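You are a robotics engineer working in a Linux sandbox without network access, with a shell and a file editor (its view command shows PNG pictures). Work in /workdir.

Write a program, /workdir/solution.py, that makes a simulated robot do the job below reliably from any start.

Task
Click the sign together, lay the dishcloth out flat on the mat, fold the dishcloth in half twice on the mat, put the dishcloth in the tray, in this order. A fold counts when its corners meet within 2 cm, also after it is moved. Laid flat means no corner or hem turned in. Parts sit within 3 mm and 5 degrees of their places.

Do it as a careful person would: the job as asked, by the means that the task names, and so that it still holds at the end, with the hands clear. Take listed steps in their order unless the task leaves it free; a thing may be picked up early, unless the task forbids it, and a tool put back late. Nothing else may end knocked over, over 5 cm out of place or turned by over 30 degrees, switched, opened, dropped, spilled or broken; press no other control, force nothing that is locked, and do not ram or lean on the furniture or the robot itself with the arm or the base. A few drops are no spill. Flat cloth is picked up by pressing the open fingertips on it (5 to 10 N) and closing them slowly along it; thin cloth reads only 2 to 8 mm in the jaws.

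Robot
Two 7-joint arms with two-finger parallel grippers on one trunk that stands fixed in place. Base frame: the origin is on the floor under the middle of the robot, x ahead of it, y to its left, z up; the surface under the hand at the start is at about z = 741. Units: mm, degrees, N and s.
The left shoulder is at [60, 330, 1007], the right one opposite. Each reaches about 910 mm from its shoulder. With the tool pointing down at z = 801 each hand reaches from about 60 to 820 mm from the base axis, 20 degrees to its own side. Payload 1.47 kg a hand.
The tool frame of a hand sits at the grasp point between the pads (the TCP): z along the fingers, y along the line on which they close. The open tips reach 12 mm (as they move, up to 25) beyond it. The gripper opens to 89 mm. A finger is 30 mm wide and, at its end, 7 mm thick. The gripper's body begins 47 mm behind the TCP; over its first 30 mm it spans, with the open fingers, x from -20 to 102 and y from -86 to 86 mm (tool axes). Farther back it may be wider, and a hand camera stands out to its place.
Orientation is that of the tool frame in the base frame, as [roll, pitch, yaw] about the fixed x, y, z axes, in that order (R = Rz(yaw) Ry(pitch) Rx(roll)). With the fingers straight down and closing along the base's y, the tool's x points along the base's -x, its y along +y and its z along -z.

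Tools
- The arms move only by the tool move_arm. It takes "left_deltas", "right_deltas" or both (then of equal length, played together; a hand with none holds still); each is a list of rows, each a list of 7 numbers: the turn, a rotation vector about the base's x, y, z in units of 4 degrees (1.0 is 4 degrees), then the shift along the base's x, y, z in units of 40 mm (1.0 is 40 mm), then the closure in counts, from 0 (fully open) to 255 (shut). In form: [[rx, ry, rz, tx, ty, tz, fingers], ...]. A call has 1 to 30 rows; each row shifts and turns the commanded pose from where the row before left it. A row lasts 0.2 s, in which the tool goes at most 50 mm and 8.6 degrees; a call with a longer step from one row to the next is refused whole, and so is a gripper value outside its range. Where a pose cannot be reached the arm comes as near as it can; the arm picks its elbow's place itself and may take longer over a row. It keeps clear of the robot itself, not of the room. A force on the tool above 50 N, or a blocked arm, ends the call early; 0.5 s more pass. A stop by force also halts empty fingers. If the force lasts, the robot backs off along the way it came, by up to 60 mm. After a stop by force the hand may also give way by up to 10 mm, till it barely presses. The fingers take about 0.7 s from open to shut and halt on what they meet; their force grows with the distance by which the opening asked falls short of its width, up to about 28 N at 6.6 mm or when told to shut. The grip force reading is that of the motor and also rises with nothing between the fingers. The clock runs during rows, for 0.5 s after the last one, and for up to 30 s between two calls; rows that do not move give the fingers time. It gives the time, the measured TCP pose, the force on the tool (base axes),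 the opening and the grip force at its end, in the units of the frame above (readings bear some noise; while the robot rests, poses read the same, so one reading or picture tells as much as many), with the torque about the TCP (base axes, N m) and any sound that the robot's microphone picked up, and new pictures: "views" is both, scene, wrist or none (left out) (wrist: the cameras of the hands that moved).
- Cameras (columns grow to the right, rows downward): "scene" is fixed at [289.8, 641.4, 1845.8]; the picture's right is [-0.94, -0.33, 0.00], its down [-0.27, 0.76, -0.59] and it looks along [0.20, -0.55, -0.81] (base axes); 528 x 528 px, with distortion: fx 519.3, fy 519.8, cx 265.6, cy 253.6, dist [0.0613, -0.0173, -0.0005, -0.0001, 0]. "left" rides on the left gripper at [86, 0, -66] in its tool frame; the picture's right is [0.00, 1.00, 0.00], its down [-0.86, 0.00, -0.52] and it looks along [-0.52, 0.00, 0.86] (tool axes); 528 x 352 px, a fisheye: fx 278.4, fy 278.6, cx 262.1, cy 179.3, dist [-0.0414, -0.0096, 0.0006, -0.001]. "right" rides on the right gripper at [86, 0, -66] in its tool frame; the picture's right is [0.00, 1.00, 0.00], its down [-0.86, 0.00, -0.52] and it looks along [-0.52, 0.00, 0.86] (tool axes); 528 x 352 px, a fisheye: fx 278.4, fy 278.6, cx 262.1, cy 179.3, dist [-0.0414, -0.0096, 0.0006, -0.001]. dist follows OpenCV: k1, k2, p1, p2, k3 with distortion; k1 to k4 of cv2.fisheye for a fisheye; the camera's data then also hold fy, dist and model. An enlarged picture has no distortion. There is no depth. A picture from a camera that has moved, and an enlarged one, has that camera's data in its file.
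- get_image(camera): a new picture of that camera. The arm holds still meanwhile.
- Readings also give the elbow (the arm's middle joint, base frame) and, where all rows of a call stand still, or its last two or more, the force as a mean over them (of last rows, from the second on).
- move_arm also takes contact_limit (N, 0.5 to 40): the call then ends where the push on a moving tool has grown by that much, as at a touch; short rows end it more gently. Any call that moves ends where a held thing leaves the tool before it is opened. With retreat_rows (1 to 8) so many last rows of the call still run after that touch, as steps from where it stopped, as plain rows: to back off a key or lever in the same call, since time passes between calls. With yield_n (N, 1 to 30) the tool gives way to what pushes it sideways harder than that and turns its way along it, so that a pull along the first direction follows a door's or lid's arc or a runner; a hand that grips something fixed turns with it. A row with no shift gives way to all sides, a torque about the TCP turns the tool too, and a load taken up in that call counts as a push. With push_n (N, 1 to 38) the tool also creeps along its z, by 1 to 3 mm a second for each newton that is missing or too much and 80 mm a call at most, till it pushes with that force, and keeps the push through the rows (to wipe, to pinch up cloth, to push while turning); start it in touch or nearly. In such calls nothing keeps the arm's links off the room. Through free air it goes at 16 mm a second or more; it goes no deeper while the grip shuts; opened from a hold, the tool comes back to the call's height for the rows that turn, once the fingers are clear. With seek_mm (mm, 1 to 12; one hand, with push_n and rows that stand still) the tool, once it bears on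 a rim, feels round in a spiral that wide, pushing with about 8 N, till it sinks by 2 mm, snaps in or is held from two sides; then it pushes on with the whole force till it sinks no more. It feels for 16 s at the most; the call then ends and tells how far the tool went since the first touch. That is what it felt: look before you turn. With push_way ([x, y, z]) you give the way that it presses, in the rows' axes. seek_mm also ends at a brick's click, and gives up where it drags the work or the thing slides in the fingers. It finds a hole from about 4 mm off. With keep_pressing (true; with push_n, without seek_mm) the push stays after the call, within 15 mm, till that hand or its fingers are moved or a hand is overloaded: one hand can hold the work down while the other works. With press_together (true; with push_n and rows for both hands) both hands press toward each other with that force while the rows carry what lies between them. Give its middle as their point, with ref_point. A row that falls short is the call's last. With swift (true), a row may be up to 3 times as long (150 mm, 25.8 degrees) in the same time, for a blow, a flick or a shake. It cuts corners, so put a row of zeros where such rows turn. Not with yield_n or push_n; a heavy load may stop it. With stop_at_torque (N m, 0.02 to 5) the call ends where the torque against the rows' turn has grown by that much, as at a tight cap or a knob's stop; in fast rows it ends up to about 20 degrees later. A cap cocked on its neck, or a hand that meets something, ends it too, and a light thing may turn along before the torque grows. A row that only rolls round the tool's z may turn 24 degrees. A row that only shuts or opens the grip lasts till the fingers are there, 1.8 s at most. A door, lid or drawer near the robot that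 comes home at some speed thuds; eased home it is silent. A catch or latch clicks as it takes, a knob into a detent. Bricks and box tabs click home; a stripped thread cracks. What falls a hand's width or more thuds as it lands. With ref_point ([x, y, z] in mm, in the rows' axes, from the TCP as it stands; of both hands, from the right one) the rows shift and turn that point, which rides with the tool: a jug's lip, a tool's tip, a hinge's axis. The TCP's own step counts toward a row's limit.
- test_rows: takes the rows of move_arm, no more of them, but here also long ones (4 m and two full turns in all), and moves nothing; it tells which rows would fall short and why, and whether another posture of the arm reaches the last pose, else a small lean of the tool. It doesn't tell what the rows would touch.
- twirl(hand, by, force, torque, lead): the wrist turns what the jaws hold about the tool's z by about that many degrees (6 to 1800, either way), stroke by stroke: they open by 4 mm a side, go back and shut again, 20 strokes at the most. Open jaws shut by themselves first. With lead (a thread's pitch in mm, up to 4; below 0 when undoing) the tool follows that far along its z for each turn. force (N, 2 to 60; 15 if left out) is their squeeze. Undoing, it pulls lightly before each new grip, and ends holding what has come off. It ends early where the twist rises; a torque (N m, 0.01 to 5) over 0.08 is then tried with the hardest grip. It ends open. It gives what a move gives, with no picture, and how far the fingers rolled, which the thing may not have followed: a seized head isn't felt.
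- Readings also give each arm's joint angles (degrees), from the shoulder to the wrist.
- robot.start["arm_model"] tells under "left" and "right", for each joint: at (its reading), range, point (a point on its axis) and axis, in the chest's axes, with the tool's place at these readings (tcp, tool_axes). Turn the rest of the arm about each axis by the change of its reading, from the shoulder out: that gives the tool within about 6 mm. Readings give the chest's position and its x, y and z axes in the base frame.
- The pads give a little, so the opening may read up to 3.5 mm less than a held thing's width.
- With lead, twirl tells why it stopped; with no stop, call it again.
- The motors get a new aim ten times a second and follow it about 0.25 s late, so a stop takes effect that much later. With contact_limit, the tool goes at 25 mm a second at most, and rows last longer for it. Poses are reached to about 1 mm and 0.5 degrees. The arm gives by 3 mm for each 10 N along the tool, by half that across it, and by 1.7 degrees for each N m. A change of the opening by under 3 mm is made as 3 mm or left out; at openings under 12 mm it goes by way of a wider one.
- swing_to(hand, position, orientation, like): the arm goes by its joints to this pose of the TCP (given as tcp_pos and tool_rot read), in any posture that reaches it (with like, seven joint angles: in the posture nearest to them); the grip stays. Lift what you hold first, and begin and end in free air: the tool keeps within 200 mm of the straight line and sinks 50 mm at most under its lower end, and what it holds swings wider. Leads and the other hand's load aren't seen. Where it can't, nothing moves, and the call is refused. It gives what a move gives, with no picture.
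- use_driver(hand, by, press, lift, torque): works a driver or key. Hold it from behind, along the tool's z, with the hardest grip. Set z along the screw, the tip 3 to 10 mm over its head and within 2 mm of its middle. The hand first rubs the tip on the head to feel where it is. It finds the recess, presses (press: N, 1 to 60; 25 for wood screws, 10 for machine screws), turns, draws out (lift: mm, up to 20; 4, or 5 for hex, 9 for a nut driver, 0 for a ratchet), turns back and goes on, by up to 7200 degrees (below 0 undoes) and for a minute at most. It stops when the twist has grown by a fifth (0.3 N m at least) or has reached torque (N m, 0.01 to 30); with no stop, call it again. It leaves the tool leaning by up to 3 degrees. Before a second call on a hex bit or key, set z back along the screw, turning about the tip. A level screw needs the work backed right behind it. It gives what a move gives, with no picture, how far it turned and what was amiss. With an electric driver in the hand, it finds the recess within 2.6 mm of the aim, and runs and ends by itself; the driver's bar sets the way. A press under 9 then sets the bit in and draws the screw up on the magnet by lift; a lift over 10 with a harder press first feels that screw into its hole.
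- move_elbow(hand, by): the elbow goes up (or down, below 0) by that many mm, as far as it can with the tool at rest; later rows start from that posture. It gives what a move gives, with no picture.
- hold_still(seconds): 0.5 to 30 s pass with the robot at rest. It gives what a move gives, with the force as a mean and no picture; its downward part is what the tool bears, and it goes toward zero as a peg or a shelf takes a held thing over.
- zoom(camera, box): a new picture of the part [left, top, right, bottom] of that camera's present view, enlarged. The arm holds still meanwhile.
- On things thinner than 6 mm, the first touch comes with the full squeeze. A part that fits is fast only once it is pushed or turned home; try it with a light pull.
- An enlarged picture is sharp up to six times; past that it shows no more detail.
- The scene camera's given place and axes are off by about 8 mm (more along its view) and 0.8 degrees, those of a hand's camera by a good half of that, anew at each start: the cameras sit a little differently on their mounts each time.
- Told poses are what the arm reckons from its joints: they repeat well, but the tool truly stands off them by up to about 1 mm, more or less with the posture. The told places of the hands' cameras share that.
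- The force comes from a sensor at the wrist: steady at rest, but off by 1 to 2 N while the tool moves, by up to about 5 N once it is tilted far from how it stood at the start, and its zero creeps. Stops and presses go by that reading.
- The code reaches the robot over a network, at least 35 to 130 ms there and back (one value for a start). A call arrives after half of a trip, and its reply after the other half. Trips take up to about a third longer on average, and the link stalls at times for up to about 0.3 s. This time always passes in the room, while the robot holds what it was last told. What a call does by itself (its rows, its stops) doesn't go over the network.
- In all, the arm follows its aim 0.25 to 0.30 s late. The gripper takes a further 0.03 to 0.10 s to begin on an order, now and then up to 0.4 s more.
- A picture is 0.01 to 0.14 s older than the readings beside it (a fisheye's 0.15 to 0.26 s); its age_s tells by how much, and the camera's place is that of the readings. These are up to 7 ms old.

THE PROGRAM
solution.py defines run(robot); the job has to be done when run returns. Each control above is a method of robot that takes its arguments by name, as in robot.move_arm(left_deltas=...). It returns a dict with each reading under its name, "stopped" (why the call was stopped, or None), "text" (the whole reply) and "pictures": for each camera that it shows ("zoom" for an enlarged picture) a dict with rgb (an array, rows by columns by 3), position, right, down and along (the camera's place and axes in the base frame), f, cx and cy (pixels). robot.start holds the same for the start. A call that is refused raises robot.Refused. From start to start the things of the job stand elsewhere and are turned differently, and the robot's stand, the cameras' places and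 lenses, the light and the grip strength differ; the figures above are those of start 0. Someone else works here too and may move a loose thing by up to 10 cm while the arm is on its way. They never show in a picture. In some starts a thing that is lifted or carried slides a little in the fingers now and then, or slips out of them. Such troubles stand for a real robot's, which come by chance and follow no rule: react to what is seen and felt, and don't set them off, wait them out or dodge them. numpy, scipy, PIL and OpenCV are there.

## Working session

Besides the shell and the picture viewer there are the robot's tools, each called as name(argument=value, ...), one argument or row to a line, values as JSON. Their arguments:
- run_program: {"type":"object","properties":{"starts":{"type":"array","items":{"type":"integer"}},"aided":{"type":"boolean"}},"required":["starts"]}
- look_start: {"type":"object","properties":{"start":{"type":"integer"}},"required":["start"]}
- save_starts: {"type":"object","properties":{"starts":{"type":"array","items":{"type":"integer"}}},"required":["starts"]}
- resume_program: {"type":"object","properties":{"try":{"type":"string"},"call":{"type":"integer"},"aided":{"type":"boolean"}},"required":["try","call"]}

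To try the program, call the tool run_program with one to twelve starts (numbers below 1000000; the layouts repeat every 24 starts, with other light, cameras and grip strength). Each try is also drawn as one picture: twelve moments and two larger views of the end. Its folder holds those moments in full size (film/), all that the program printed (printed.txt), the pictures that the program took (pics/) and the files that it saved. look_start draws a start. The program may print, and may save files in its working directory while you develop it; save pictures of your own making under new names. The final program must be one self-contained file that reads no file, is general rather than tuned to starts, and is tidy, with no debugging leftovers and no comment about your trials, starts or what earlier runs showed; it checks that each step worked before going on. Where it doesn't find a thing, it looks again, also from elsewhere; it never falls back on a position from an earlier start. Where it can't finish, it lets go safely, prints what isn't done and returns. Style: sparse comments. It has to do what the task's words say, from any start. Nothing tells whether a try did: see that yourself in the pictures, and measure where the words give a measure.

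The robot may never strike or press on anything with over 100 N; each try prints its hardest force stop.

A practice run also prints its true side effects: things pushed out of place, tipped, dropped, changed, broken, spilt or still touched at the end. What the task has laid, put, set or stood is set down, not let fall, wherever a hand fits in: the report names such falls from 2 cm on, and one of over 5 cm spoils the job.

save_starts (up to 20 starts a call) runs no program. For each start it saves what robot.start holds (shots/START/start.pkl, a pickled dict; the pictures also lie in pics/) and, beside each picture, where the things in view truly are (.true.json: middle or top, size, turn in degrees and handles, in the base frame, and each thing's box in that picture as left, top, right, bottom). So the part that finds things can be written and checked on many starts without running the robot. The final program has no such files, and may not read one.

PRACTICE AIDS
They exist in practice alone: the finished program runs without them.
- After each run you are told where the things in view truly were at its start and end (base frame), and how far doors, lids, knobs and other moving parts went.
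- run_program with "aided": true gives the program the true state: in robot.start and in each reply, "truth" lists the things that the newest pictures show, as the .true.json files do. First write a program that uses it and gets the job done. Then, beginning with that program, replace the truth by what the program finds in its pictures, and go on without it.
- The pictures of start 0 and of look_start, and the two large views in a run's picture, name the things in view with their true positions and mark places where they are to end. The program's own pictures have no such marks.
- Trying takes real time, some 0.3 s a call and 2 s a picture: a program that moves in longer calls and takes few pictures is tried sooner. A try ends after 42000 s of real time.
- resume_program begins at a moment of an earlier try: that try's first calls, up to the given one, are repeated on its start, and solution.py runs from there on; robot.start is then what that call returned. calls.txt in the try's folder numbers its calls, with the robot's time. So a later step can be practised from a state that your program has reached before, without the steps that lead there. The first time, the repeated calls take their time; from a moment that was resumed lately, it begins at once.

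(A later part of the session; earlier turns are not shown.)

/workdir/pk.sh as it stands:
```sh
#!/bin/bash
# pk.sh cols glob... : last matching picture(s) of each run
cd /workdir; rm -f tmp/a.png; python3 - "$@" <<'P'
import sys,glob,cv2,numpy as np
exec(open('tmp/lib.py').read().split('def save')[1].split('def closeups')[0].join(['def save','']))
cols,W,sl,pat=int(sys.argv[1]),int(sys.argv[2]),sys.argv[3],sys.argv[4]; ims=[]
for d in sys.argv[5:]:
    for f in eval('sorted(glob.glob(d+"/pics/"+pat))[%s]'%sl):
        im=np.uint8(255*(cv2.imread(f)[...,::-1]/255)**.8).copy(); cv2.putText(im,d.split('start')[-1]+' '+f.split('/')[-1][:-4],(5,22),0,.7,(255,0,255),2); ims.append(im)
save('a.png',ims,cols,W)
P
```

```bash
cd /workdir; cat src/i_fold.py; for s in 144 145 147 148 149 150 152 154 155; do echo "== $s"; grep -E "open|strip|quarter|tray m|flip|pull|hung|scoop|place|lay" runs/147_start$s/log.txt | grep -v "\[\[.*\],\[.*\],\[.*\],\[.*\]\]$" | cut -c1-150; done
```

```text
# ---------------------------------------------------------------- folding

DOWN = [0, 0, -1]
END_BITE = 44


def ease(n):
    return (1 - cos(180 * ramp(n))) / 2


def strip_place(rig):
    """Place and direction for the first fold: in easy reach, pointing at the tray, and so far from it that a hand gets at its end."""
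    first = rig.mat[0] + X * np.clip(CFG['px'] - rig.mat[0][0], -30, 30)
    yaw = np.clip(bearing(first - X * 22 - tray_goal(rig.tray, first)), 90 - CFG['al'], 90 + CFG['al'])
    places = first + np.outer(range(0, 91, 5), Y)
    shapes = rig.right.shape(places - heading(yaw) * 188 + Z * tip(52), np.tile(tool(yaw - 90), (len(places), 1, 1)), 52)
    return places[np.minimum(rig.clearance(shapes, floor=False), 12).argmax()], yaw


def tray_goal(tray, p):
    """The point on the tray's long axis, near its middle, that is best reached from p."""
    return tray.centre + tray.R[:, 0] * np.clip((p - tray.centre) @ tray.R[:, 0], -CFG['gx'], CFG['gx'])


def fold_track(p, R, middle, goal, way, twist, hang=151):
    """Lifts the cloth till it hangs and lays it down, dragging the hem at first so that it trails."""
    lay = polyline([(-hang - 30, hang), (-hang - 15, hang - 20), (60 - hang, hang - 50), (-3, 11), (-2, 10)], 16)
    top = goal - way * (hang + 30)
    centres = ([(middle + Z * hang * t, 0) for t in (0, *ramp(12))]
               + [(middle + (top - middle) * t + Z * hang, t) for t in (*ease(14), 1, 1, 1)]
               + [(goal + way * d + Z * z, 1) for d, z in (*lay, (0, 7))])
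    return [(centre + turn(Z, twist * t) @ (p - middle), turn(Z, twist * t) @ R) for centre, t in centres]


def bear_on(hands, push):
    """Presses the open fingertips down and rolls each tool till both its fingers bear alike."""
    idle = [(hand.force, hand.torque) for hand in hands]
    tools = [hand.aim_R for hand in hands]
    for rows in (8, 5, 5, 5, 5):
        together(hands, [[(None, R, None)] * rows for R in tools], push_n=push, push_way=DOWN)
        axes, levers = [np.cross(R[:, 1], Z) for R in tools], []
        for hand, (force, torque), axis in zip(hands, idle, axes):
            load = hand.force - force
            levers.append((1000 * (hand.torque - torque) @ axis - tip(hand.opening) * load @ hand.R[:, 1]) / max(load[2], 3))
        dbg2('level', np.round(levers))  #dbg
        if np.abs(levers).max() < 4:
            break
        tools = [turn(axis, np.clip(lever, -35, 35) * push / 260) @ R for axis, lever, R in zip(axes, levers, tools)]


def pinch(hands, opening):
    together(hands, [[(None, None, None)] * 3] * len(hands))
    bear_on(hands, 8)
    closing = [(None, None, opening * (1 - t)) for t in ramp(10)] + [(None, None, 0)] * 2
    together(hands, [closing] * len(hands), push_n=8, push_way=DOWN)
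    dbg2('pinch', [float(hand.width) for hand in hands])  #dbg
    if min(hand.width for hand in hands) < 1.2:
        together(hands, [[(hand.aim_p + Z * 6, None, w) for w in (20, 40, 50, 50)] for hand in hands])
        rise(hands)
        raise Failed("the cloth was not pinched")


def fold_lengthwise(rig, cloth, place, yaw):
    """Pinches both ends of the middle line, lifts the cloth till it hangs double and lays it down toward the robot."""
    ends = (cloth.corners[1] + cloth.corners[2]) / 2, (cloth.corners[0] + cloth.corners[3]) / 2
    middle, along = (ends[0] + ends[1]) / 2, unit(ends[0] - ends[1])
    way, choices = heading(yaw + 90), []
    for hand, end in zip(rig.hands, ends):
        p = end - along * hand.sign * 22 + Z * tip(50)
        tracks = [fold_track(p, tool(bearing(along) + spin), middle, place + way * 70, way, yaw - bearing(along)) for spin in (0, 180)]
        choices.append(stances(hand, tracks, 50, marks=12))
    pair = best_pair(*choices)
    hands = approach(pair, 50)
    pinch(hands, 50)
    together(hands, [[(p, R, None) for p, R in stance.track[1:]] for stance in pair])
    dbg2('held', [float(h.width) for h in hands])  #dbg
    together(hands, [[(hand.aim_p + way * w / 2, None, w) for w in (10, 20, 30, 40, 50, 50)] for hand in hands])
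    rise(hands)


def scoop(stance, outward, bite, thickness):
    """Takes all layers at an edge: one finger holds them down while the other, bearing on the mat, sweeps them up."""
    hand, opening, R, axis = stance.hand, bite + 8, stance.track[0][1], np.cross(outward, Z)
    roll, push = np.degrees(thickness / (opening + 7)), 11
    approach([stance], opening)
    hand.play(hand.line(R=turn(axis, -roll) @ R) + [(None, None, None)] * 3)
    force, torque = hand.force, hand.torque
    for _ in range(5):
        together([hand], [[(None, turn(axis, -roll) @ R, None)] * 6], push_n=push)
        load = hand.force - force
        miss = 0.08 * (opening + 7) - (1000 * (hand.torque - torque) @ axis - tip(opening) * load @ outward) / max(load[2], 3)
        dbg2('miss %.1f roll %.2f' % (miss, roll), hand.p, load)  #dbg
        if abs(miss) < 4:
            break
        roll += np.clip(miss, -20, 20) * push / 220
    start = hand.aim_p
    sweep = [(start - outward * opening / 2 * t, turn(axis, -roll - 2.2 * t) @ R, opening * (1 - t)) for t in ramp(10)]
    if CFG['film'] and thickness>3:  #dbg
        snap=lambda: hand.eye.zoom(hand.p+hand.R[:,2]*15,75); snap()  #dbg
        for part in (sweep[:3],sweep[3:6]): together([hand],[part+[(None,None,None)]],push_n=push); snap()  #dbg
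        sweep=[sweep[8][:2]+(0,),sweep[9]]  #dbg
    together([hand], [sweep + [(None, None, 0)] * 6], push_n=push)
    if CFG['film'] and thickness>3: snap()  #dbg
    low = hand.aim_p
    w = float(hand.width)  #dbg
    together([hand], [hand.line(low + Z * 30 - outward * 3, R, step=8) + [(None, None, None)] * 2])
    dbg('scoop', w, float(hand.width))  #dbg
    if CFG['film'] and thickness>3: snap()  #dbg
    if hand.width < 0.78 * thickness:
        together([hand], [hand.line(low + Z * 10, step=8) + [(low + Z * 10 + outward * w / 2, None, w) for w in range(14, 85, 14)]])
        rise([hand])
        raise Failed("not all layers of the cloth were taken")


def flip_track(p, R, along, goal, pull):
    """Draws the scooped end back and carries it over; there one finger stays put while the end unrolls, then brushes over it."""
    lifted = p + along * (END_BITE / 2 + 7) + Z * 30
    begin = lifted - along * (pull + min(21, 3 * pull))
    end = goal - along * (END_BITE + CFG['d1']) + Z * (16 + tip(0))
    drag = [lifted + (begin - lifted) * t for t in ease(8)]
    arc = [begin + (end - begin) * s + Z * 120 * sin(180 * t) for s, t in zip(ease(28), ramp(28))]
    release = [end + along * w / 2 for w in (12, 20, 30, 40, 50, 60, 70, 70)]
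    brush = [end + along * (35 + d) - Z * z for d, z in polyline([(0, 0), (10, 16 - CFG['zb']), (42, 16 - CFG['zb']), (54, 0)], 9)]
    return [(q, R) for q in (p, *drag, *arc, *release, *brush)]


def far_end(hand, place):
    """The strip's left end, which the camera of the lifting hand sees near the given place."""
    stub = Cloth(bare_chart(hand.rig, [hand.eye.wide()], place[1] - 110), (110, 141))
    dbg('far', hand.side, round(float(stub.match), 2), stub.yaw, fmt(stub.end(1) - place))  #dbg
    return stub.end(1) if stub.match > 0.6 and norm(stub.end(1) - place) < 30 else place


def fold_across(rig, strip):
    """Scoops up the right end, draws the strip onto the mat and turns that end over onto the other; returns where the cloth then lies."""
    along, across, end = strip.R[:, 0], strip.R[:, 1], strip.end(1)
    p = strip.end(-1) + along * (END_BITE / 2 - 4) + Z * (tip(END_BITE + 8) + 2)
    pull = np.clip((end - rig.mat[0]) @ along - 205, 0, 70)
    end = end - along * pull
    tracks = [flip_track(p, tool(bearing(along) + spin), along, end, pull) for spin in (90, -90)]
    stance = easiest([stance for hand in rig.hands for stance in stances(hand, tracks, END_BITE + 8, marks=16)])
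    hand = stance.hand
    scoop(stance, -along, END_BITE, 2.2)
    together([hand], [[(p, R, None) for p, R in stance.track[1:23]]])
    QUIETLY(laid, rig, 'top %.0f' % pull, np.cross(Z, along), along)  #dbg
    shift = along * ((far_end(hand, end) - end) @ along) + across * (0.14 * pull - CFG['sh'])
    openings = [None] * 14 + [12, 20, 30, 40, 50, 60] + [70] * 20
    rows = [(p + shift * min(1, i / 8), R, w) for i, ((p, R), w) in enumerate(zip(stance.track[23:], openings))]
    for phase in (rows[:14], rows[14:22], rows[22:]):
        together([hand], [phase])
        QUIETLY(laid, rig, {id(rows[0]): 'down', id(rows[14]): 'open'}.get(id(phase[0]), 'brushed'), np.cross(Z, along), along)  #dbg
    rise([hand])
    return end + shift - along * 100


# ---------------------------------------------------------------- putting the cloth away

def see_tray(rig):
    """Places the tray afresh and returns a chart of it."""
    rig.left.park()
    tray = rig.tray
    views = [view for d in (-70, 70) for view in look_down(rig.right, at(tray.centre, TABLE) + tray.R[:, 0] * d)]
    views = views or look_down(rig.right, at(tray.centre, TABLE) + (-60, 90, 0))
    if not views:
        raise Failed("no camera can be brought over the tray")
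    find_tray(rig, Chart(views))
    return Chart(views, rig.tray.centre - (210, 130, 0), rig.tray.centre + (210, 130, 0))


def ways_over(tray, p, outward):
    """Tracks that draw the cloth by its spine over the tray's rim and lay it on the floor behind."""
    across = tray.R[:, 1]
    goal = tray_goal(tray, p)
    ahead, length = unit(at(goal - p, 0)), norm(at(goal - p, 0))
    rim = length - 137 / abs(ahead @ across)
    way = polyline([(0, 30), (max(5, rim - 130), 35), (max(10, rim - 50), CFG['H']), (rim + 110, CFG['H']), (length + CFG['dx'], 24)], CFG['v'])
    for spin, lean in itertools.product((90, -90), (36, 28, 20, 12)):
        R, axis, twist = tool(bearing(outward) + spin), np.cross(Z, ahead), wrap(bearing(ahead) - bearing(outward))
        track = []
        for i, (s, z) in enumerate(way):
            t = min(1, (i + 1) * CFG['v'] / 120)
            now = turn(axis, lean * t) @ turn(Z, twist * t) @ R
            track.append((at(p, MAT) + ahead * s + Z * z - now[:, 2] * tip(0), now))
        parted = track[-1][0] + turn(axis, lean) @ -ahead * 14
        leaving = [(parted + ahead * 35 * t + Z * 60 * t * t, now) for t in ramp(8)]
        yield [(p, R), *track, *leaving], (45 - lean) / 3


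def put_away(rig, quarter, bite):
    """Scoops up the spine, which lies toward the tray, and draws the cloth in."""
    hand, outward = rig.right, -quarter.R[:, 0]
    p = quarter.point((quarter.edge(0, -1, CFG['so'], 25), CFG['so'])) - outward * (bite / 2 - 4) + Z * (tip(bite + 8) + 2)
    tracks, drawbacks = zip(*ways_over(rig.tray, p - outward * (bite / 2 + 7) + Z * 30, outward))
    stance = easiest(stances(hand, [[(p, track[0][1]), *track] for track in tracks], 34, np.array(drawbacks), 24))
    dbg2('way', stance.cost.round(1), stance.track[-1][1][:, 2], 'heading %.0f' % bearing(stance.track[-9][0] - p))  #dbg
    scoop(stance, outward, bite, 3.4)
    rows = [(p, R, None) for p, R in stance.track[2:]]
    laid(rig, 's', np.cross(outward, Z), -outward)  #dbg
    together([hand], [rows[:-8]])
    QUIETLY(laid, rig, 'c', np.cross(outward, Z), -outward)  #dbg
    up = hand.aim_R[:, 1] * np.sign(hand.aim_R[2, 1])
    together([hand], [[(hand.aim_p + up * (w - 6) / 2, None, w) for w in (14, 22, 34, 34)] + rows[-8:]])
    rise([hand])
    hand.move(at(rig.tray.centre, 960), tool(bearing(hand.aim_R[:, 0])))
== 144
#440 open m0.66 a0.67 yaw -20 at [-118,348] warp 3 err 147
#461 open m0.77 a0.89 yaw 79 at [-8,22] warp 43 err 33
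#483 open m0.91 a0.96 yaw 92 at [12,8] warp 4 err 6
#489 place [30,0,0] 102
#517 strip m0.92 a0.99 yaw 103 B-T left,right [-1,-2] [5,-7]
#524 scoop 8.8 7.2
#532 open [[-2,-1,-1],[8,3,2],[12,-8,18]] y203
#549 quarter m0.96 a1.03 yaw 107 [[-1,-2,-1],[7,2,1],[13,0,13]] SPREAD 20
#557 scoop 4.3 4.3
#570 tray m0.89 a0.94 yaw 107 [[0,0,-4],[3,-2,-2],[2,-3,0]] SPREAD 5
== 145
#435 open m0.67 a0.69 yaw -0 at [-98,342] warp 5 err 95
#456 open m0.91 a0.95 yaw 86 at [-4,6] warp 5 err 3
#478 open m0.93 a0.97 yaw 90 at [4,4] warp 4 err 3
#484 place [30,20,0] 92
#509 strip m0.92 a0.98 yaw 92 B-T left,right [2,-6] [4,-6]
#519 scoop 8.8 6.4
#527 open [[1,-6,-1],[6,-2,2],[9,-16,19]] y197
#549 quarter m0.95 a1.00 yaw 94 [[2,-5,-1],[6,-2,2],[9,-9,17]] SPREAD 21
#557 scoop 6.9 3.6
#573 tray m0.92 a0.98 yaw 96 [[-1,-1,-5],[5,-2,-2],[-5,-12,-3]] SPREAD 14
== 147
#460 open m0.63 a0.65 yaw 4 at [-118,358] warp 4 err 125
#482 open m0.82 a0.91 yaw 86 at [-8,26] warp 26 err 8
#504 open m0.92 a0.96 yaw 91 at [6,24] warp 3 err 6
#514 place [30,30,0] 95
#544 strip m0.91 a0.97 yaw 94 B-T left,right [0,-2] [4,-5]
#553 scoop 7.6 6.3
#561 open [[0,-2,-2],[6,0,1],[10,-7,15]] y195
#587 quarter m0.95 a1.00 yaw 98 [[0,-2,-2],[5,1,1],[11,8,8]] SPREAD 18
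#595 scoop 7.3 5.9
#613 tray m0.87 a0.93 yaw 94 [[-2,-2,-5],[-8,-11,-14],[-8,-9,-7]] SPREAD 19
== 148
#426 open m0.85 a0.87 yaw -18 at [-38,418] warp 6 err 57
#447 open m0.70 a0.83 yaw 88 at [-24,10] warp 23 err 38
#469 open m0.80 a0.90 yaw 84 at [22,18] warp 7 err 77
#491 open m0.85 a0.92 yaw 94 at [-10,8] warp 11 err 20
#513 open m0.84 a0.92 yaw 90 at [-2,6] warp 12 err 17
#535 open m0.85 a0.92 yaw 93 at [-10,10] warp 10 err 19
#557 open m0.85 a0.92 yaw 90 at [0,6] warp 12 err 19
#560 place [30,0,0] 90
#587 strip m0.97 a1.05 yaw 88 B-T left,right [38,7] [0,7]
#594 scoop 8.8 4.0
#602 open [[38,9,0],[29,26,0],[26,-17,4]] y186
#621 quarter m0.99 a1.12 yaw 96 [[37,14,0],[25,29,0],[28,12,3]] SPREAD 39
#629 scoop 5.9 4.0
#642 tray m0.96 a1.08 yaw 80 [[37,11,1],[22,21,13],[20,-1,5]] SPREAD 39
== 149
#387 open m0.61 a0.63 yaw 13 at [-126,354] warp 4 err 146
#408 open m0.92 a0.96 yaw 86 at [-6,8] warp 3 err 4
#429 open m0.94 a0.98 yaw 90 at [4,6] warp 2 err 4
#435 place [30,0,0] 102
#462 strip m0.93 a1.00 yaw 103 B-T left,right [-1,-2] [4,-4]
#472 scoop 8.1 5.2
#480 open [[-1,-2,-1],[11,10,10],[8,-43,25]] y203
#501 quarter m0.97 a1.02 yaw 102 [[-2,-2,-1],[10,11,0],[15,8,10]] SPREAD 22
#509 scoop 3.6 3.6
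#525 tray m0.88 a0.96 yaw 102 [[-3,-4,-6],[9,2,2],[9,0,3]] SPREAD 16
== 150
#403 open m0.68 a0.69 yaw -9 at [-104,320] warp 4 err 114
#425 open m0.88 a0.94 yaw 86 at [-4,8] warp 15 err 3
#445 open m0.93 a0.97 yaw 91 at [8,6] warp 4 err 5
#451 place [30,0,0] 93
#479 strip m0.93 a0.99 yaw 92 B-T left,right [-2,-5] [2,-7]
#490 scoop 6.8 6.4
#498 open [[-2,-4,-1],[1,-4,2],[4,-9,14]] y200
#520 quarter m0.96 a1.00 yaw 95 [[-1,-4,-1],[2,-4,2],[6,-7,12]] SPREAD 15
#528 scoop 7.2 4.0
#544 tray m0.92 a0.99 yaw 95 [[-2,-2,-6],[-5,-7,-10],[-7,-8,-9]] SPREAD 14
== 152
#400 open m0.64 a0.66 yaw -20 at [-118,310] warp 6 err 148
#421 open m0.84 a0.91 yaw 77 at [0,22] warp 10 err 47
#440 open m0.80 a0.89 yaw 88 at [2,10] warp 20 err 57
#459 open m0.90 a0.94 yaw 91 at [0,8] warp 14 err 3
#478 open m0.93 a0.97 yaw 88 at [6,6] warp 3 err 5
#484 place [30,0,0] 95
#508 strip m0.93 a0.99 yaw 94 B-T left,right [-2,-5] [2,-6]
#516 scoop 7.8 5.9
#524 open [[-3,-5,-1],[3,-6,2],[6,-15,17]] y200
#545 quarter m0.97 a1.02 yaw 98 [[-2,-5,-1],[3,-6,2],[10,3,11]] SPREAD 19
#553 scoop 8.5 6.7
#569 tray m0.92 a0.98 yaw 92 [[-3,-3,-6],[-8,-15,-17],[-8,-13,-6]] SPREAD 24
== 154
#391 open m0.85 a0.87 yaw 6 at [-30,360] warp 6 err 22
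#411 open m0.94 a0.97 yaw 89 at [-2,4] warp 4 err 3
#417 place [30,0,0] 94
#445 strip m0.95 a1.00 yaw 94 B-T left,right [0,-5] [3,-7]
#454 scoop 8.0 6.0
#462 open [[-1,-5,-2],[3,-4,2],[5,-13,15]] y202
#483 quarter m0.96 a1.01 yaw 96 [[0,-5,-2],[1,-4,1],[7,6,9]] SPREAD 17
#491 scoop 5.2 5.2
#507 tray m0.92 a0.98 yaw 95 [[-3,-2,-4],[-5,-8,-11],[-6,-5,-7]] SPREAD 15
== 155
#343 open m0.83 a0.84 yaw -14 at [-42,408] warp 5 err 56
#365 open m0.93 a0.96 yaw 90 at [0,2] warp 4 err 3
#371 place [30,0,0] 98
#399 strip m0.92 a0.98 yaw 98 B-T left,right [0,0] [6,-6]
#411 scoop 8.4 7.2
#419 open [[0,0,-2],[5,2,3],[18,-55,28]] y195
#440 quarter m0.92 a0.98 yaw 100 [[0,-1,-1],[5,1,2],[11,-14,21]] SPREAD 28
#448 scoop 8.0 6.4
#464 tray m0.90 a0.96 yaw 98 [[-1,0,-3],[-6,-9,-10],[-5,-10,-9]] SPREAD 15
```

```bash
cd /workdir; grep -E "^#[0-9]+ (open \[|square|slide)" runs/147_start148/log.txt runs/147_start152/log.txt | cut -d: -f2 | cut -c1-120; ./pk.sh 4 1600 "-14:-6" "*_[lr][ei]*t.png" runs/147_start148
```

```text
#426 open [[-189,620,0],[-215,352,-70],[109,225,1],[193,493,0]]
#426 slide [(6.2, '[165,-10,24]'), (7.6, '[-55,-105,24]')]
#447 open [[106,-197,1],[-173,-149,1],[-141,202,1],[64,193,1]]
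#447 square (1, 0) [[1,-35],[6,-44],[-1,-1],[-14,-25]]
#469 open [[-139,-176,1],[-98,221,1],[107,199,1],[141,-195,1]]
#469 square (2, 3) [[-3,0],[11,42],[-21,41],[-24,-3]]
#491 open [[-135,-202,1],[-140,198,1],[101,202,1],[146,-188,1]]
#491 square (1, 0) [[-11,5],[-9,-22],[6,-2],[3,2]]
#513 open [[-138,-196,1],[-120,204,1],[121,195,1],[141,-199,1]]
#513 square (2, 3) [[0,-1],[0,-3],[-1,19],[-2,-2]]
#535 open [[-138,-198,1],[-139,201,1],[103,203,1],[143,-189,1]]
#535 square (1, 0) [[-9,0],[-9,-20],[2,-1],[0,0]]
#557 open [[-138,-195,1],[-120,204,1],[121,196,1],[143,-199,1]]
#602 open [[38,9,0],[29,26,0],[26,-17,4]] y186
#400 open [[-207,261,-152],[-206,523,-49],[116,367,0],[18,113,1]]
#400 slide [(8.6, '[166,-99,28]'), (13.6, '[5,-105,24]')]
#421 open [[89,-202,1],[-186,-147,0],[-92,238,1],[138,194,1]]
#421 slide [(0.1, '[160,-105,24]'), (2.0, '[-135,-105,24]')]
#440 open [[-148,-187,1],[-108,213,1],[97,196,1],[133,-198,1]]
#440 square (2, 3) [[-3,-4],[27,8],[-7,32],[-12,-8]]
#459 open [[-139,-200,1],[-143,200,1],[114,204,1],[139,-193,1]]
#459 square (1, 0) [[-6,1],[-1,-26],[1,-2],[2,3]]
#478 open [[-142,-196,1],[-133,201,1],[141,201,1],[137,-199,1]]
#524 open [[-3,-5,-1],[3,-6,2],[6,-15,17]] y200
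```

View /workdir/tmp/a.png

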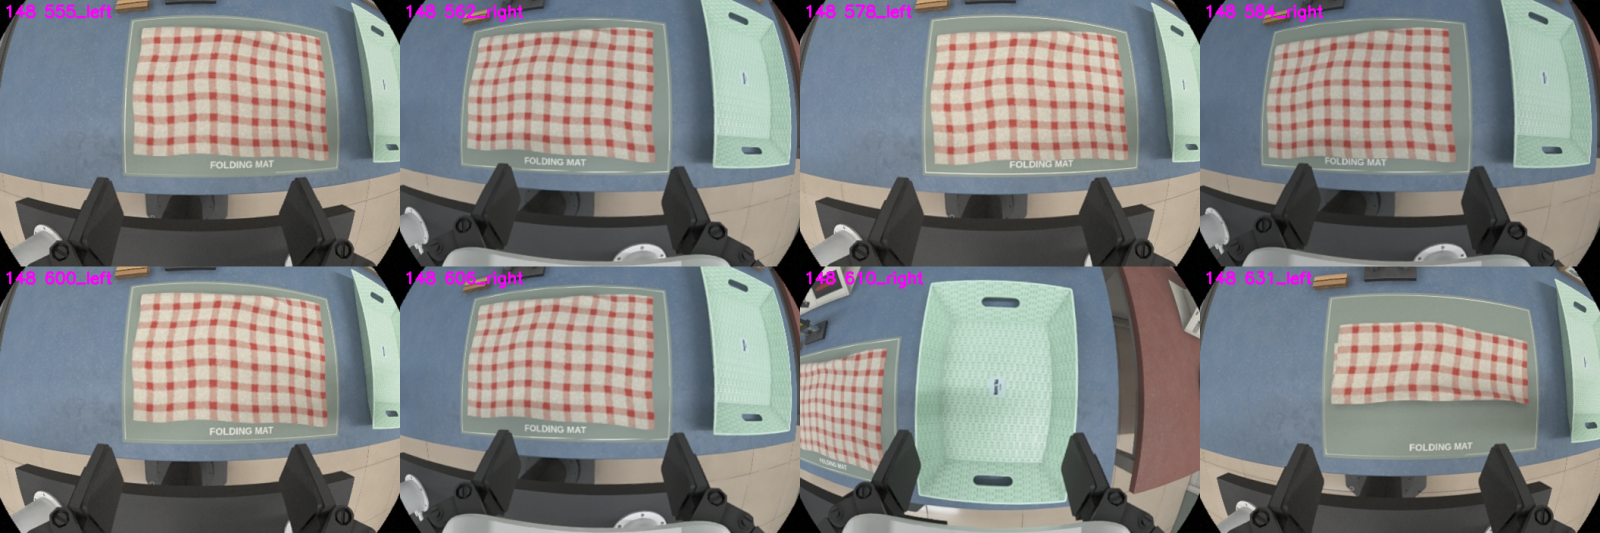

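```bash
cd /workdir; cat src/h_cloth.py
```

```text
# ---------------------------------------------------------------- seeing the cloth

OPEN, HALF, QUARTER = (400, 282), (400, 141), (200, 141)
CORNERS = np.array([(-1, -1), (1, -1), (1, 1), (-1, 1)])


class Cloth:
    """The cloth's outline as a rectangle of the given size; x runs along it, to the left or away from the robot."""

    def __init__(self, chart, size):
        fabric, ground = chart.layer("cloth", MAT + 1), sum(chart.layer(shade, MAT + 1) for shade in ("mat", "table", "tray"))
        ground = np.minimum(ground, 1)
        mask = largest(grown(grown(grown(fabric > 0.5, 3), -8), 5))
        self.size, self.area = np.array(size, float), mask.sum() * CELL ** 2
        self.match, self.p, self.yaw = chart.slab(np.float32(mask) - ground, size, range(-44, 136, 4))
        fall = np.dstack(np.gradient(cv2.GaussianBlur(np.float32(mask), (0, 0), 1.5)))
        rim = mask & ~grown(mask, -CELL) & grown(ground > 0.5, 8)
        self.rim = (chart.grid[rim] - unit(fall[rim] + 1e-9) * CELL / 2 - self.p[:2]) @ self.R[:2, :2]
        self.corners = np.array([self.point(self.corner(signs)) for signs in CORNERS])

    R = property(lambda self: turn(Z, self.yaw))

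    @property
    def warp(self):
        """How far the worst corner lies from that of a true rectangle."""
        ideal, seen = (CORNERS * self.size / 2) @ (1, 1j), (self.corners - self.corners.mean(0)) @ (1, 1j, 0)
        return np.abs(seen - ideal * np.exp(1j * np.angle(np.vdot(ideal, seen)))).max()

    def is_neat(self, match=0.88):
        return self.match > match and 0.9 < self.area / self.size.prod() < 1.15

    def point(self, local):
        return at(self.p + self.R[:, :2] @ local, MAT)

    def edge(self, axis, sign, place, reach=40):
        """Where the outline crosses this axis on this side, at a place along the other axis."""
        across, along = self.rim[:, axis], self.rim[:, 1 - axis]
        near = ((np.abs(across - sign * self.size[axis] / 2) < 25) & (np.abs(along - place) < reach)
                & (np.abs(along) < self.size[1 - axis] / 2 - 14))
        if near.sum() < 8:
            return sign * self.size[axis] / 2
        return least_squares(lambda v: v[0] + v[1] * (along[near] - place) - across[near],
                             (np.median(across[near]), 0), loss="soft_l1").x[0]

    def end(self, sign):
        """The middle of one end of the folded cloth, reckoned from the crease."""
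        across = self.edge(1, 1, sign * (self.size[0] / 2 - 35)) - 70
        return self.point((self.edge(0, sign, across, 25), across))

    def corner(self, signs):
        return np.array([self.edge(axis, signs[axis], signs[1 - axis] * self.size[1 - axis] / 2, 90) for axis in (0, 1)])


def look_down(hand, place):
    """A list with a wide picture of this place from above; it is empty if the hand cannot get there."""
    spots = hand.eye.vantages(place, (0, hand.outward(place)), (31, 40, 50), (400,), 12)
    hand.grip(89)
    for spot in sorted(spots, key=lambda spot: spot[3] + 10 * spot[1][2, 2] + 4 * abs(spot[1][1, 0]))[:2]:
        with contextlib.suppress(Failed):
            hand.go(*spot[:3])
            return [hand.eye.wide()]
    return []


def bare_chart(rig, views, rightmost=-np.inf):
    if not views:
        raise Failed("no camera can be brought over the cloth")
    chart = Chart(views, np.maximum(rig.low - 12, (-np.inf, rightmost)), rig.high)
    mask_known(rig, chart)
    return chart


def see_cloth(rig, centre, size):
    """Measures the cloth in a picture by each hand."""
    views = []
    for hand in rig.hands:
        hand.other.park()
        views += look_down(hand, centre + Y * hand.sign * size[0] / 5)
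    return Cloth(bare_chart(rig, views), size)


# ---------------------------------------------------------------- laying the cloth out

Stance = collections.namedtuple("Stance", "cost hand track posture bodies")


def lead(R):
    """The way back from a touch: straight up, or along the tool if that leans far."""
    return np.where(R[..., 2:, 2] < -0.9, Z, -R[..., 2])


def stances(hand, tracks, opening, drawbacks=0, marks=7, ignore=(), least=4):
    """Those tracks of poses that the arm can follow, the easiest first."""
    marks = np.linspace(0, len(tracks[0]) - 1, marks).astype(int)
    p, R = (np.array([[track[i][k] for track in tracks] for i in marks]) for k in (0, 1))
    first, worst = hand.chain.postures(p[0] + lead(R[0]) * 60, R[0])
    q, bodies = first, []
    for pose in zip(p, R):
        q, strain = hand.chain.solve(*pose, q, relax=6)
        worst = np.maximum(worst, strain)
        bodies.append(hand.body(q, opening))
    bodies = np.stack(bodies, 1)
    gap = hand.rig.clearance(np.concatenate([hand.body(first, opening)[:, None], bodies], 1), ignore, floor=False).min(1)
    cost = worst + np.maximum(0, 25 - gap) / 3 + drawbacks
    return [Stance(cost[i], hand, tracks[i], first[i], bodies[i]) for i in cost.argsort() if worst[i] < 15 and gap[i] > least]


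def easiest(choices):
    if not choices:
        raise Failed("the hand cannot reach the cloth")
    return min(choices, key=lambda stance: stance.cost)


def best_pair(lefts, rights, apart=45):
    """The easiest two stances in which the arms keep apart."""
    for pair in sorted(itertools.product(lefts, rights), key=lambda pair: pair[0].cost + pair[1].cost)[:1500]:
        a, b = (stance.bodies[:, stance.bodies[0, :, 3] > 10] for stance in pair)
        if (norm(a[:, :, None, :3] - b[:, None, :, :3]) - a[:, :, None, 3] - b[:, None, :, 3]).min() > apart:
            return pair
    raise Failed("the hands cannot reach the cloth")


def together(hands, tracks, **options):
    """Plays the tracks to their ends; cloth that merely brushes past open fingers is no reason to stop."""
    rig = hands[0].rig
    while tracks[0]:
        stopped = rig.play(dict(zip(hands, tracks)), **options)
        if stopped and ("left the tool" not in stopped or all(track[0][2] is None and hand.opening == 0
                                                              for hand, track in zip(hands, tracks))):
            raise Failed(stopped)
        tracks = [track[rig.rows_played:] for track in tracks]


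def approach(chosen, opening):
    """Brings the hands to just above the beginnings of their tracks."""
    hands = [stance.hand for stance in chosen]
    order = sorted(chosen, key=lambda stance: stance.hand.sign * stance.track[0][0][1])
    order[0].hand.other.park()
    for stance in order:
        p, R = stance.track[0]
        stance.hand.grip(opening)
        stance.hand.go(p + lead(R) * 60, R, stance.posture)
    together(hands, [[(stance.track[0][0] + lead(stance.track[0][1]) * back, None, None) for back in (40, 22, 10, 5, 5)] for stance in chosen])
    return hands


def rise(hands, way=Z):
    together(hands, [[(hand.aim_p + way * back, None, None) for back in (8, 20, 40, 65, 90)] for hand in hands])


def pressings(hand, way, places):
    """Stances for pressing on one of these places of the cloth (along, across, drawback) as it goes its way."""
    tracks, drawbacks = [], []
    for (along, across, drawback), spin, tilt in itertools.product(places, range(0, 360, 45), (0, 22)):
        tips = [at(pose, MAT) + turn(Z, pose[2]) @ (along, across, 0) for pose in way]
        tools = [tool(pose[2] + spin, tilt) for pose in way]
        if min(p[0] for p in tips) > hand.rig.low[0] + 36:
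            tracks.append([(p - R[:, 2] * tip(45) + Z * 15 * sin(tilt), R) for p, R in zip(tips, tools)])
            drawbacks.append(drawback + tilt / 3)
    return stances(hand, tracks, 45, np.array(drawbacks)) if tracks else []


def slide(chosen, opening=45):
    """Draws what lies under the fingertips along."""
    hands = approach(chosen, opening)
    press = dict(push_n=6, push_way=[0, 0, -1])
    together(hands, [[(None, None, None)] * 5 for _ in hands], **press)
    together(hands, [[(at(p, stance.hand.aim_p[2]), R, None) for p, R in stance.track] for stance in chosen], **press)
    rise(hands, lead(hands[0].aim_R))


def uncover(rig):
    """Draws the cloth back from the parts, as far as it can hang over the table's edge without sliding off."""
    if rig.uncovered:
        return
    cloth = see_cloth(rig, rig.mat[0] + Y * 350, OPEN)
    report(rig, cloth, 'cover')  #dbg
    far = (cloth.corners[1] + cloth.corners[2]) / 2
    pull = min(85, far[0] - rig.low[0] - 250)
    if pull > 20 and abs(cloth.yaw) < 40:
        way = np.linspace(at(cloth.p, cloth.yaw), at(cloth.p - X * pull, cloth.yaw), 8)
        choices = []
        for hand in rig.hands:
            sides = hand.sign * np.array([105, 75, 45])
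            alongs = (rig.low[0] + 42 + pull - cloth.p[0] + sides * sin(cloth.yaw)) / cos(cloth.yaw)
            choices.append(pressings(hand, way, list(zip(alongs, sides, (0, 2, 5)))))
        slide(best_pair(*choices))
    rig.uncovered = True
    for part in rig.parts:
        part.confirmed &= norm(part.p - far) > 220


def way_round(cloth, centre, yaw):
    """Poses (x, y, yaw) that swing the cloth round its far corner, which first draws back from what stands behind."""
    corner = np.array([200, -141, 0])
    start, end = cloth.p + cloth.R @ corner, centre + turn(Z, yaw) @ corner
    way = []
    for t in np.linspace(0, 1, 2 + int((7 * abs(yaw - cloth.yaw) + norm(end - start)) / 18)):
        shares = (min(1, 2.5 * t), t * t, 0) if start[0] > end[0] else (min(1, 2.5 * t), t, 0)
        now = cloth.yaw + (yaw - cloth.yaw) * t
        way.append(at(start + (end - start) * shares - turn(Z, now) @ corner, now))
    return way


def swing_round(rig, cloth, centre, yaw):
    way = way_round(cloth, centre, yaw)
    pair = best_pair(pressings(rig.left, way, [(160, -105, 0), (125, -105, 3), (160, -60, 3), (165, -10, 6)]),
                     pressings(rig.right, way, [(along, -105, along / 15 + 11) for along in range(-135, 70, 20)]))
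    dbg('slide', [(float(s.cost.round(1)), fmt((s.track[0][0] - cloth.p) @ cloth.R)) for s in pair])  #dbg
    slide(pair)


def square_up(rig, cloth, centre, yaw):
    """Draws the two corners of one long edge to their places, which pulls the rest straight."""
    R = turn(Z, yaw)
    misses = CORNERS * OPEN / 2 - ((cloth.corners - centre) @ R)[:, :2]
    pair = max(((1, 0), (2, 3)), key=lambda pair: sum(norm(misses[i]) + misses[i, 1] * CORNERS[i, 1] for i in pair))
    choices = []
    for hand, i in zip(rig.hands, pair):
        begin = cloth.corners[i] - R[:, :2] @ (CORNERS[i] * 36)
        end = begin + R[:, :2] @ (misses[i] + CORNERS[i] * (2, 0))
        choices.append(pressings(hand, np.linspace(at(begin, yaw), at(end, yaw), 8), [(0, 0, 0)]))
    dbg('square', pair, fmt(misses))  #dbg
    slide(best_pair(*choices))


def lay_out(rig, place):
    centre, yaw = rig.mat
    hem = centre + np.linspace((-141, -200, 10), (141, -200, 10), 9)
    goal = centre + Y * np.clip(35 - rig.tray.distance(hem).min(), 0, 14)
    for warp in (6, 6, 6, 7, 8, 10, 12):
        cloth = see_cloth(rig, place, OPEN)
        report(rig, cloth, 'open')  #dbg
        on_mat = (np.abs((cloth.corners - centre) @ turn(Z, yaw))[:, :2] < (160, 226)).all()
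        if on_mat and cloth.warp < warp:
            return cloth
        if norm(cloth.p - goal) > 45 or abs(cloth.yaw - yaw - 90) > 12:
            swing_round(rig, cloth, goal, yaw + 90)
        else:
            square_up(rig, cloth, goal, yaw + 90)
        place = centre
    raise Hopeless("the cloth could not be laid out on the mat")
```

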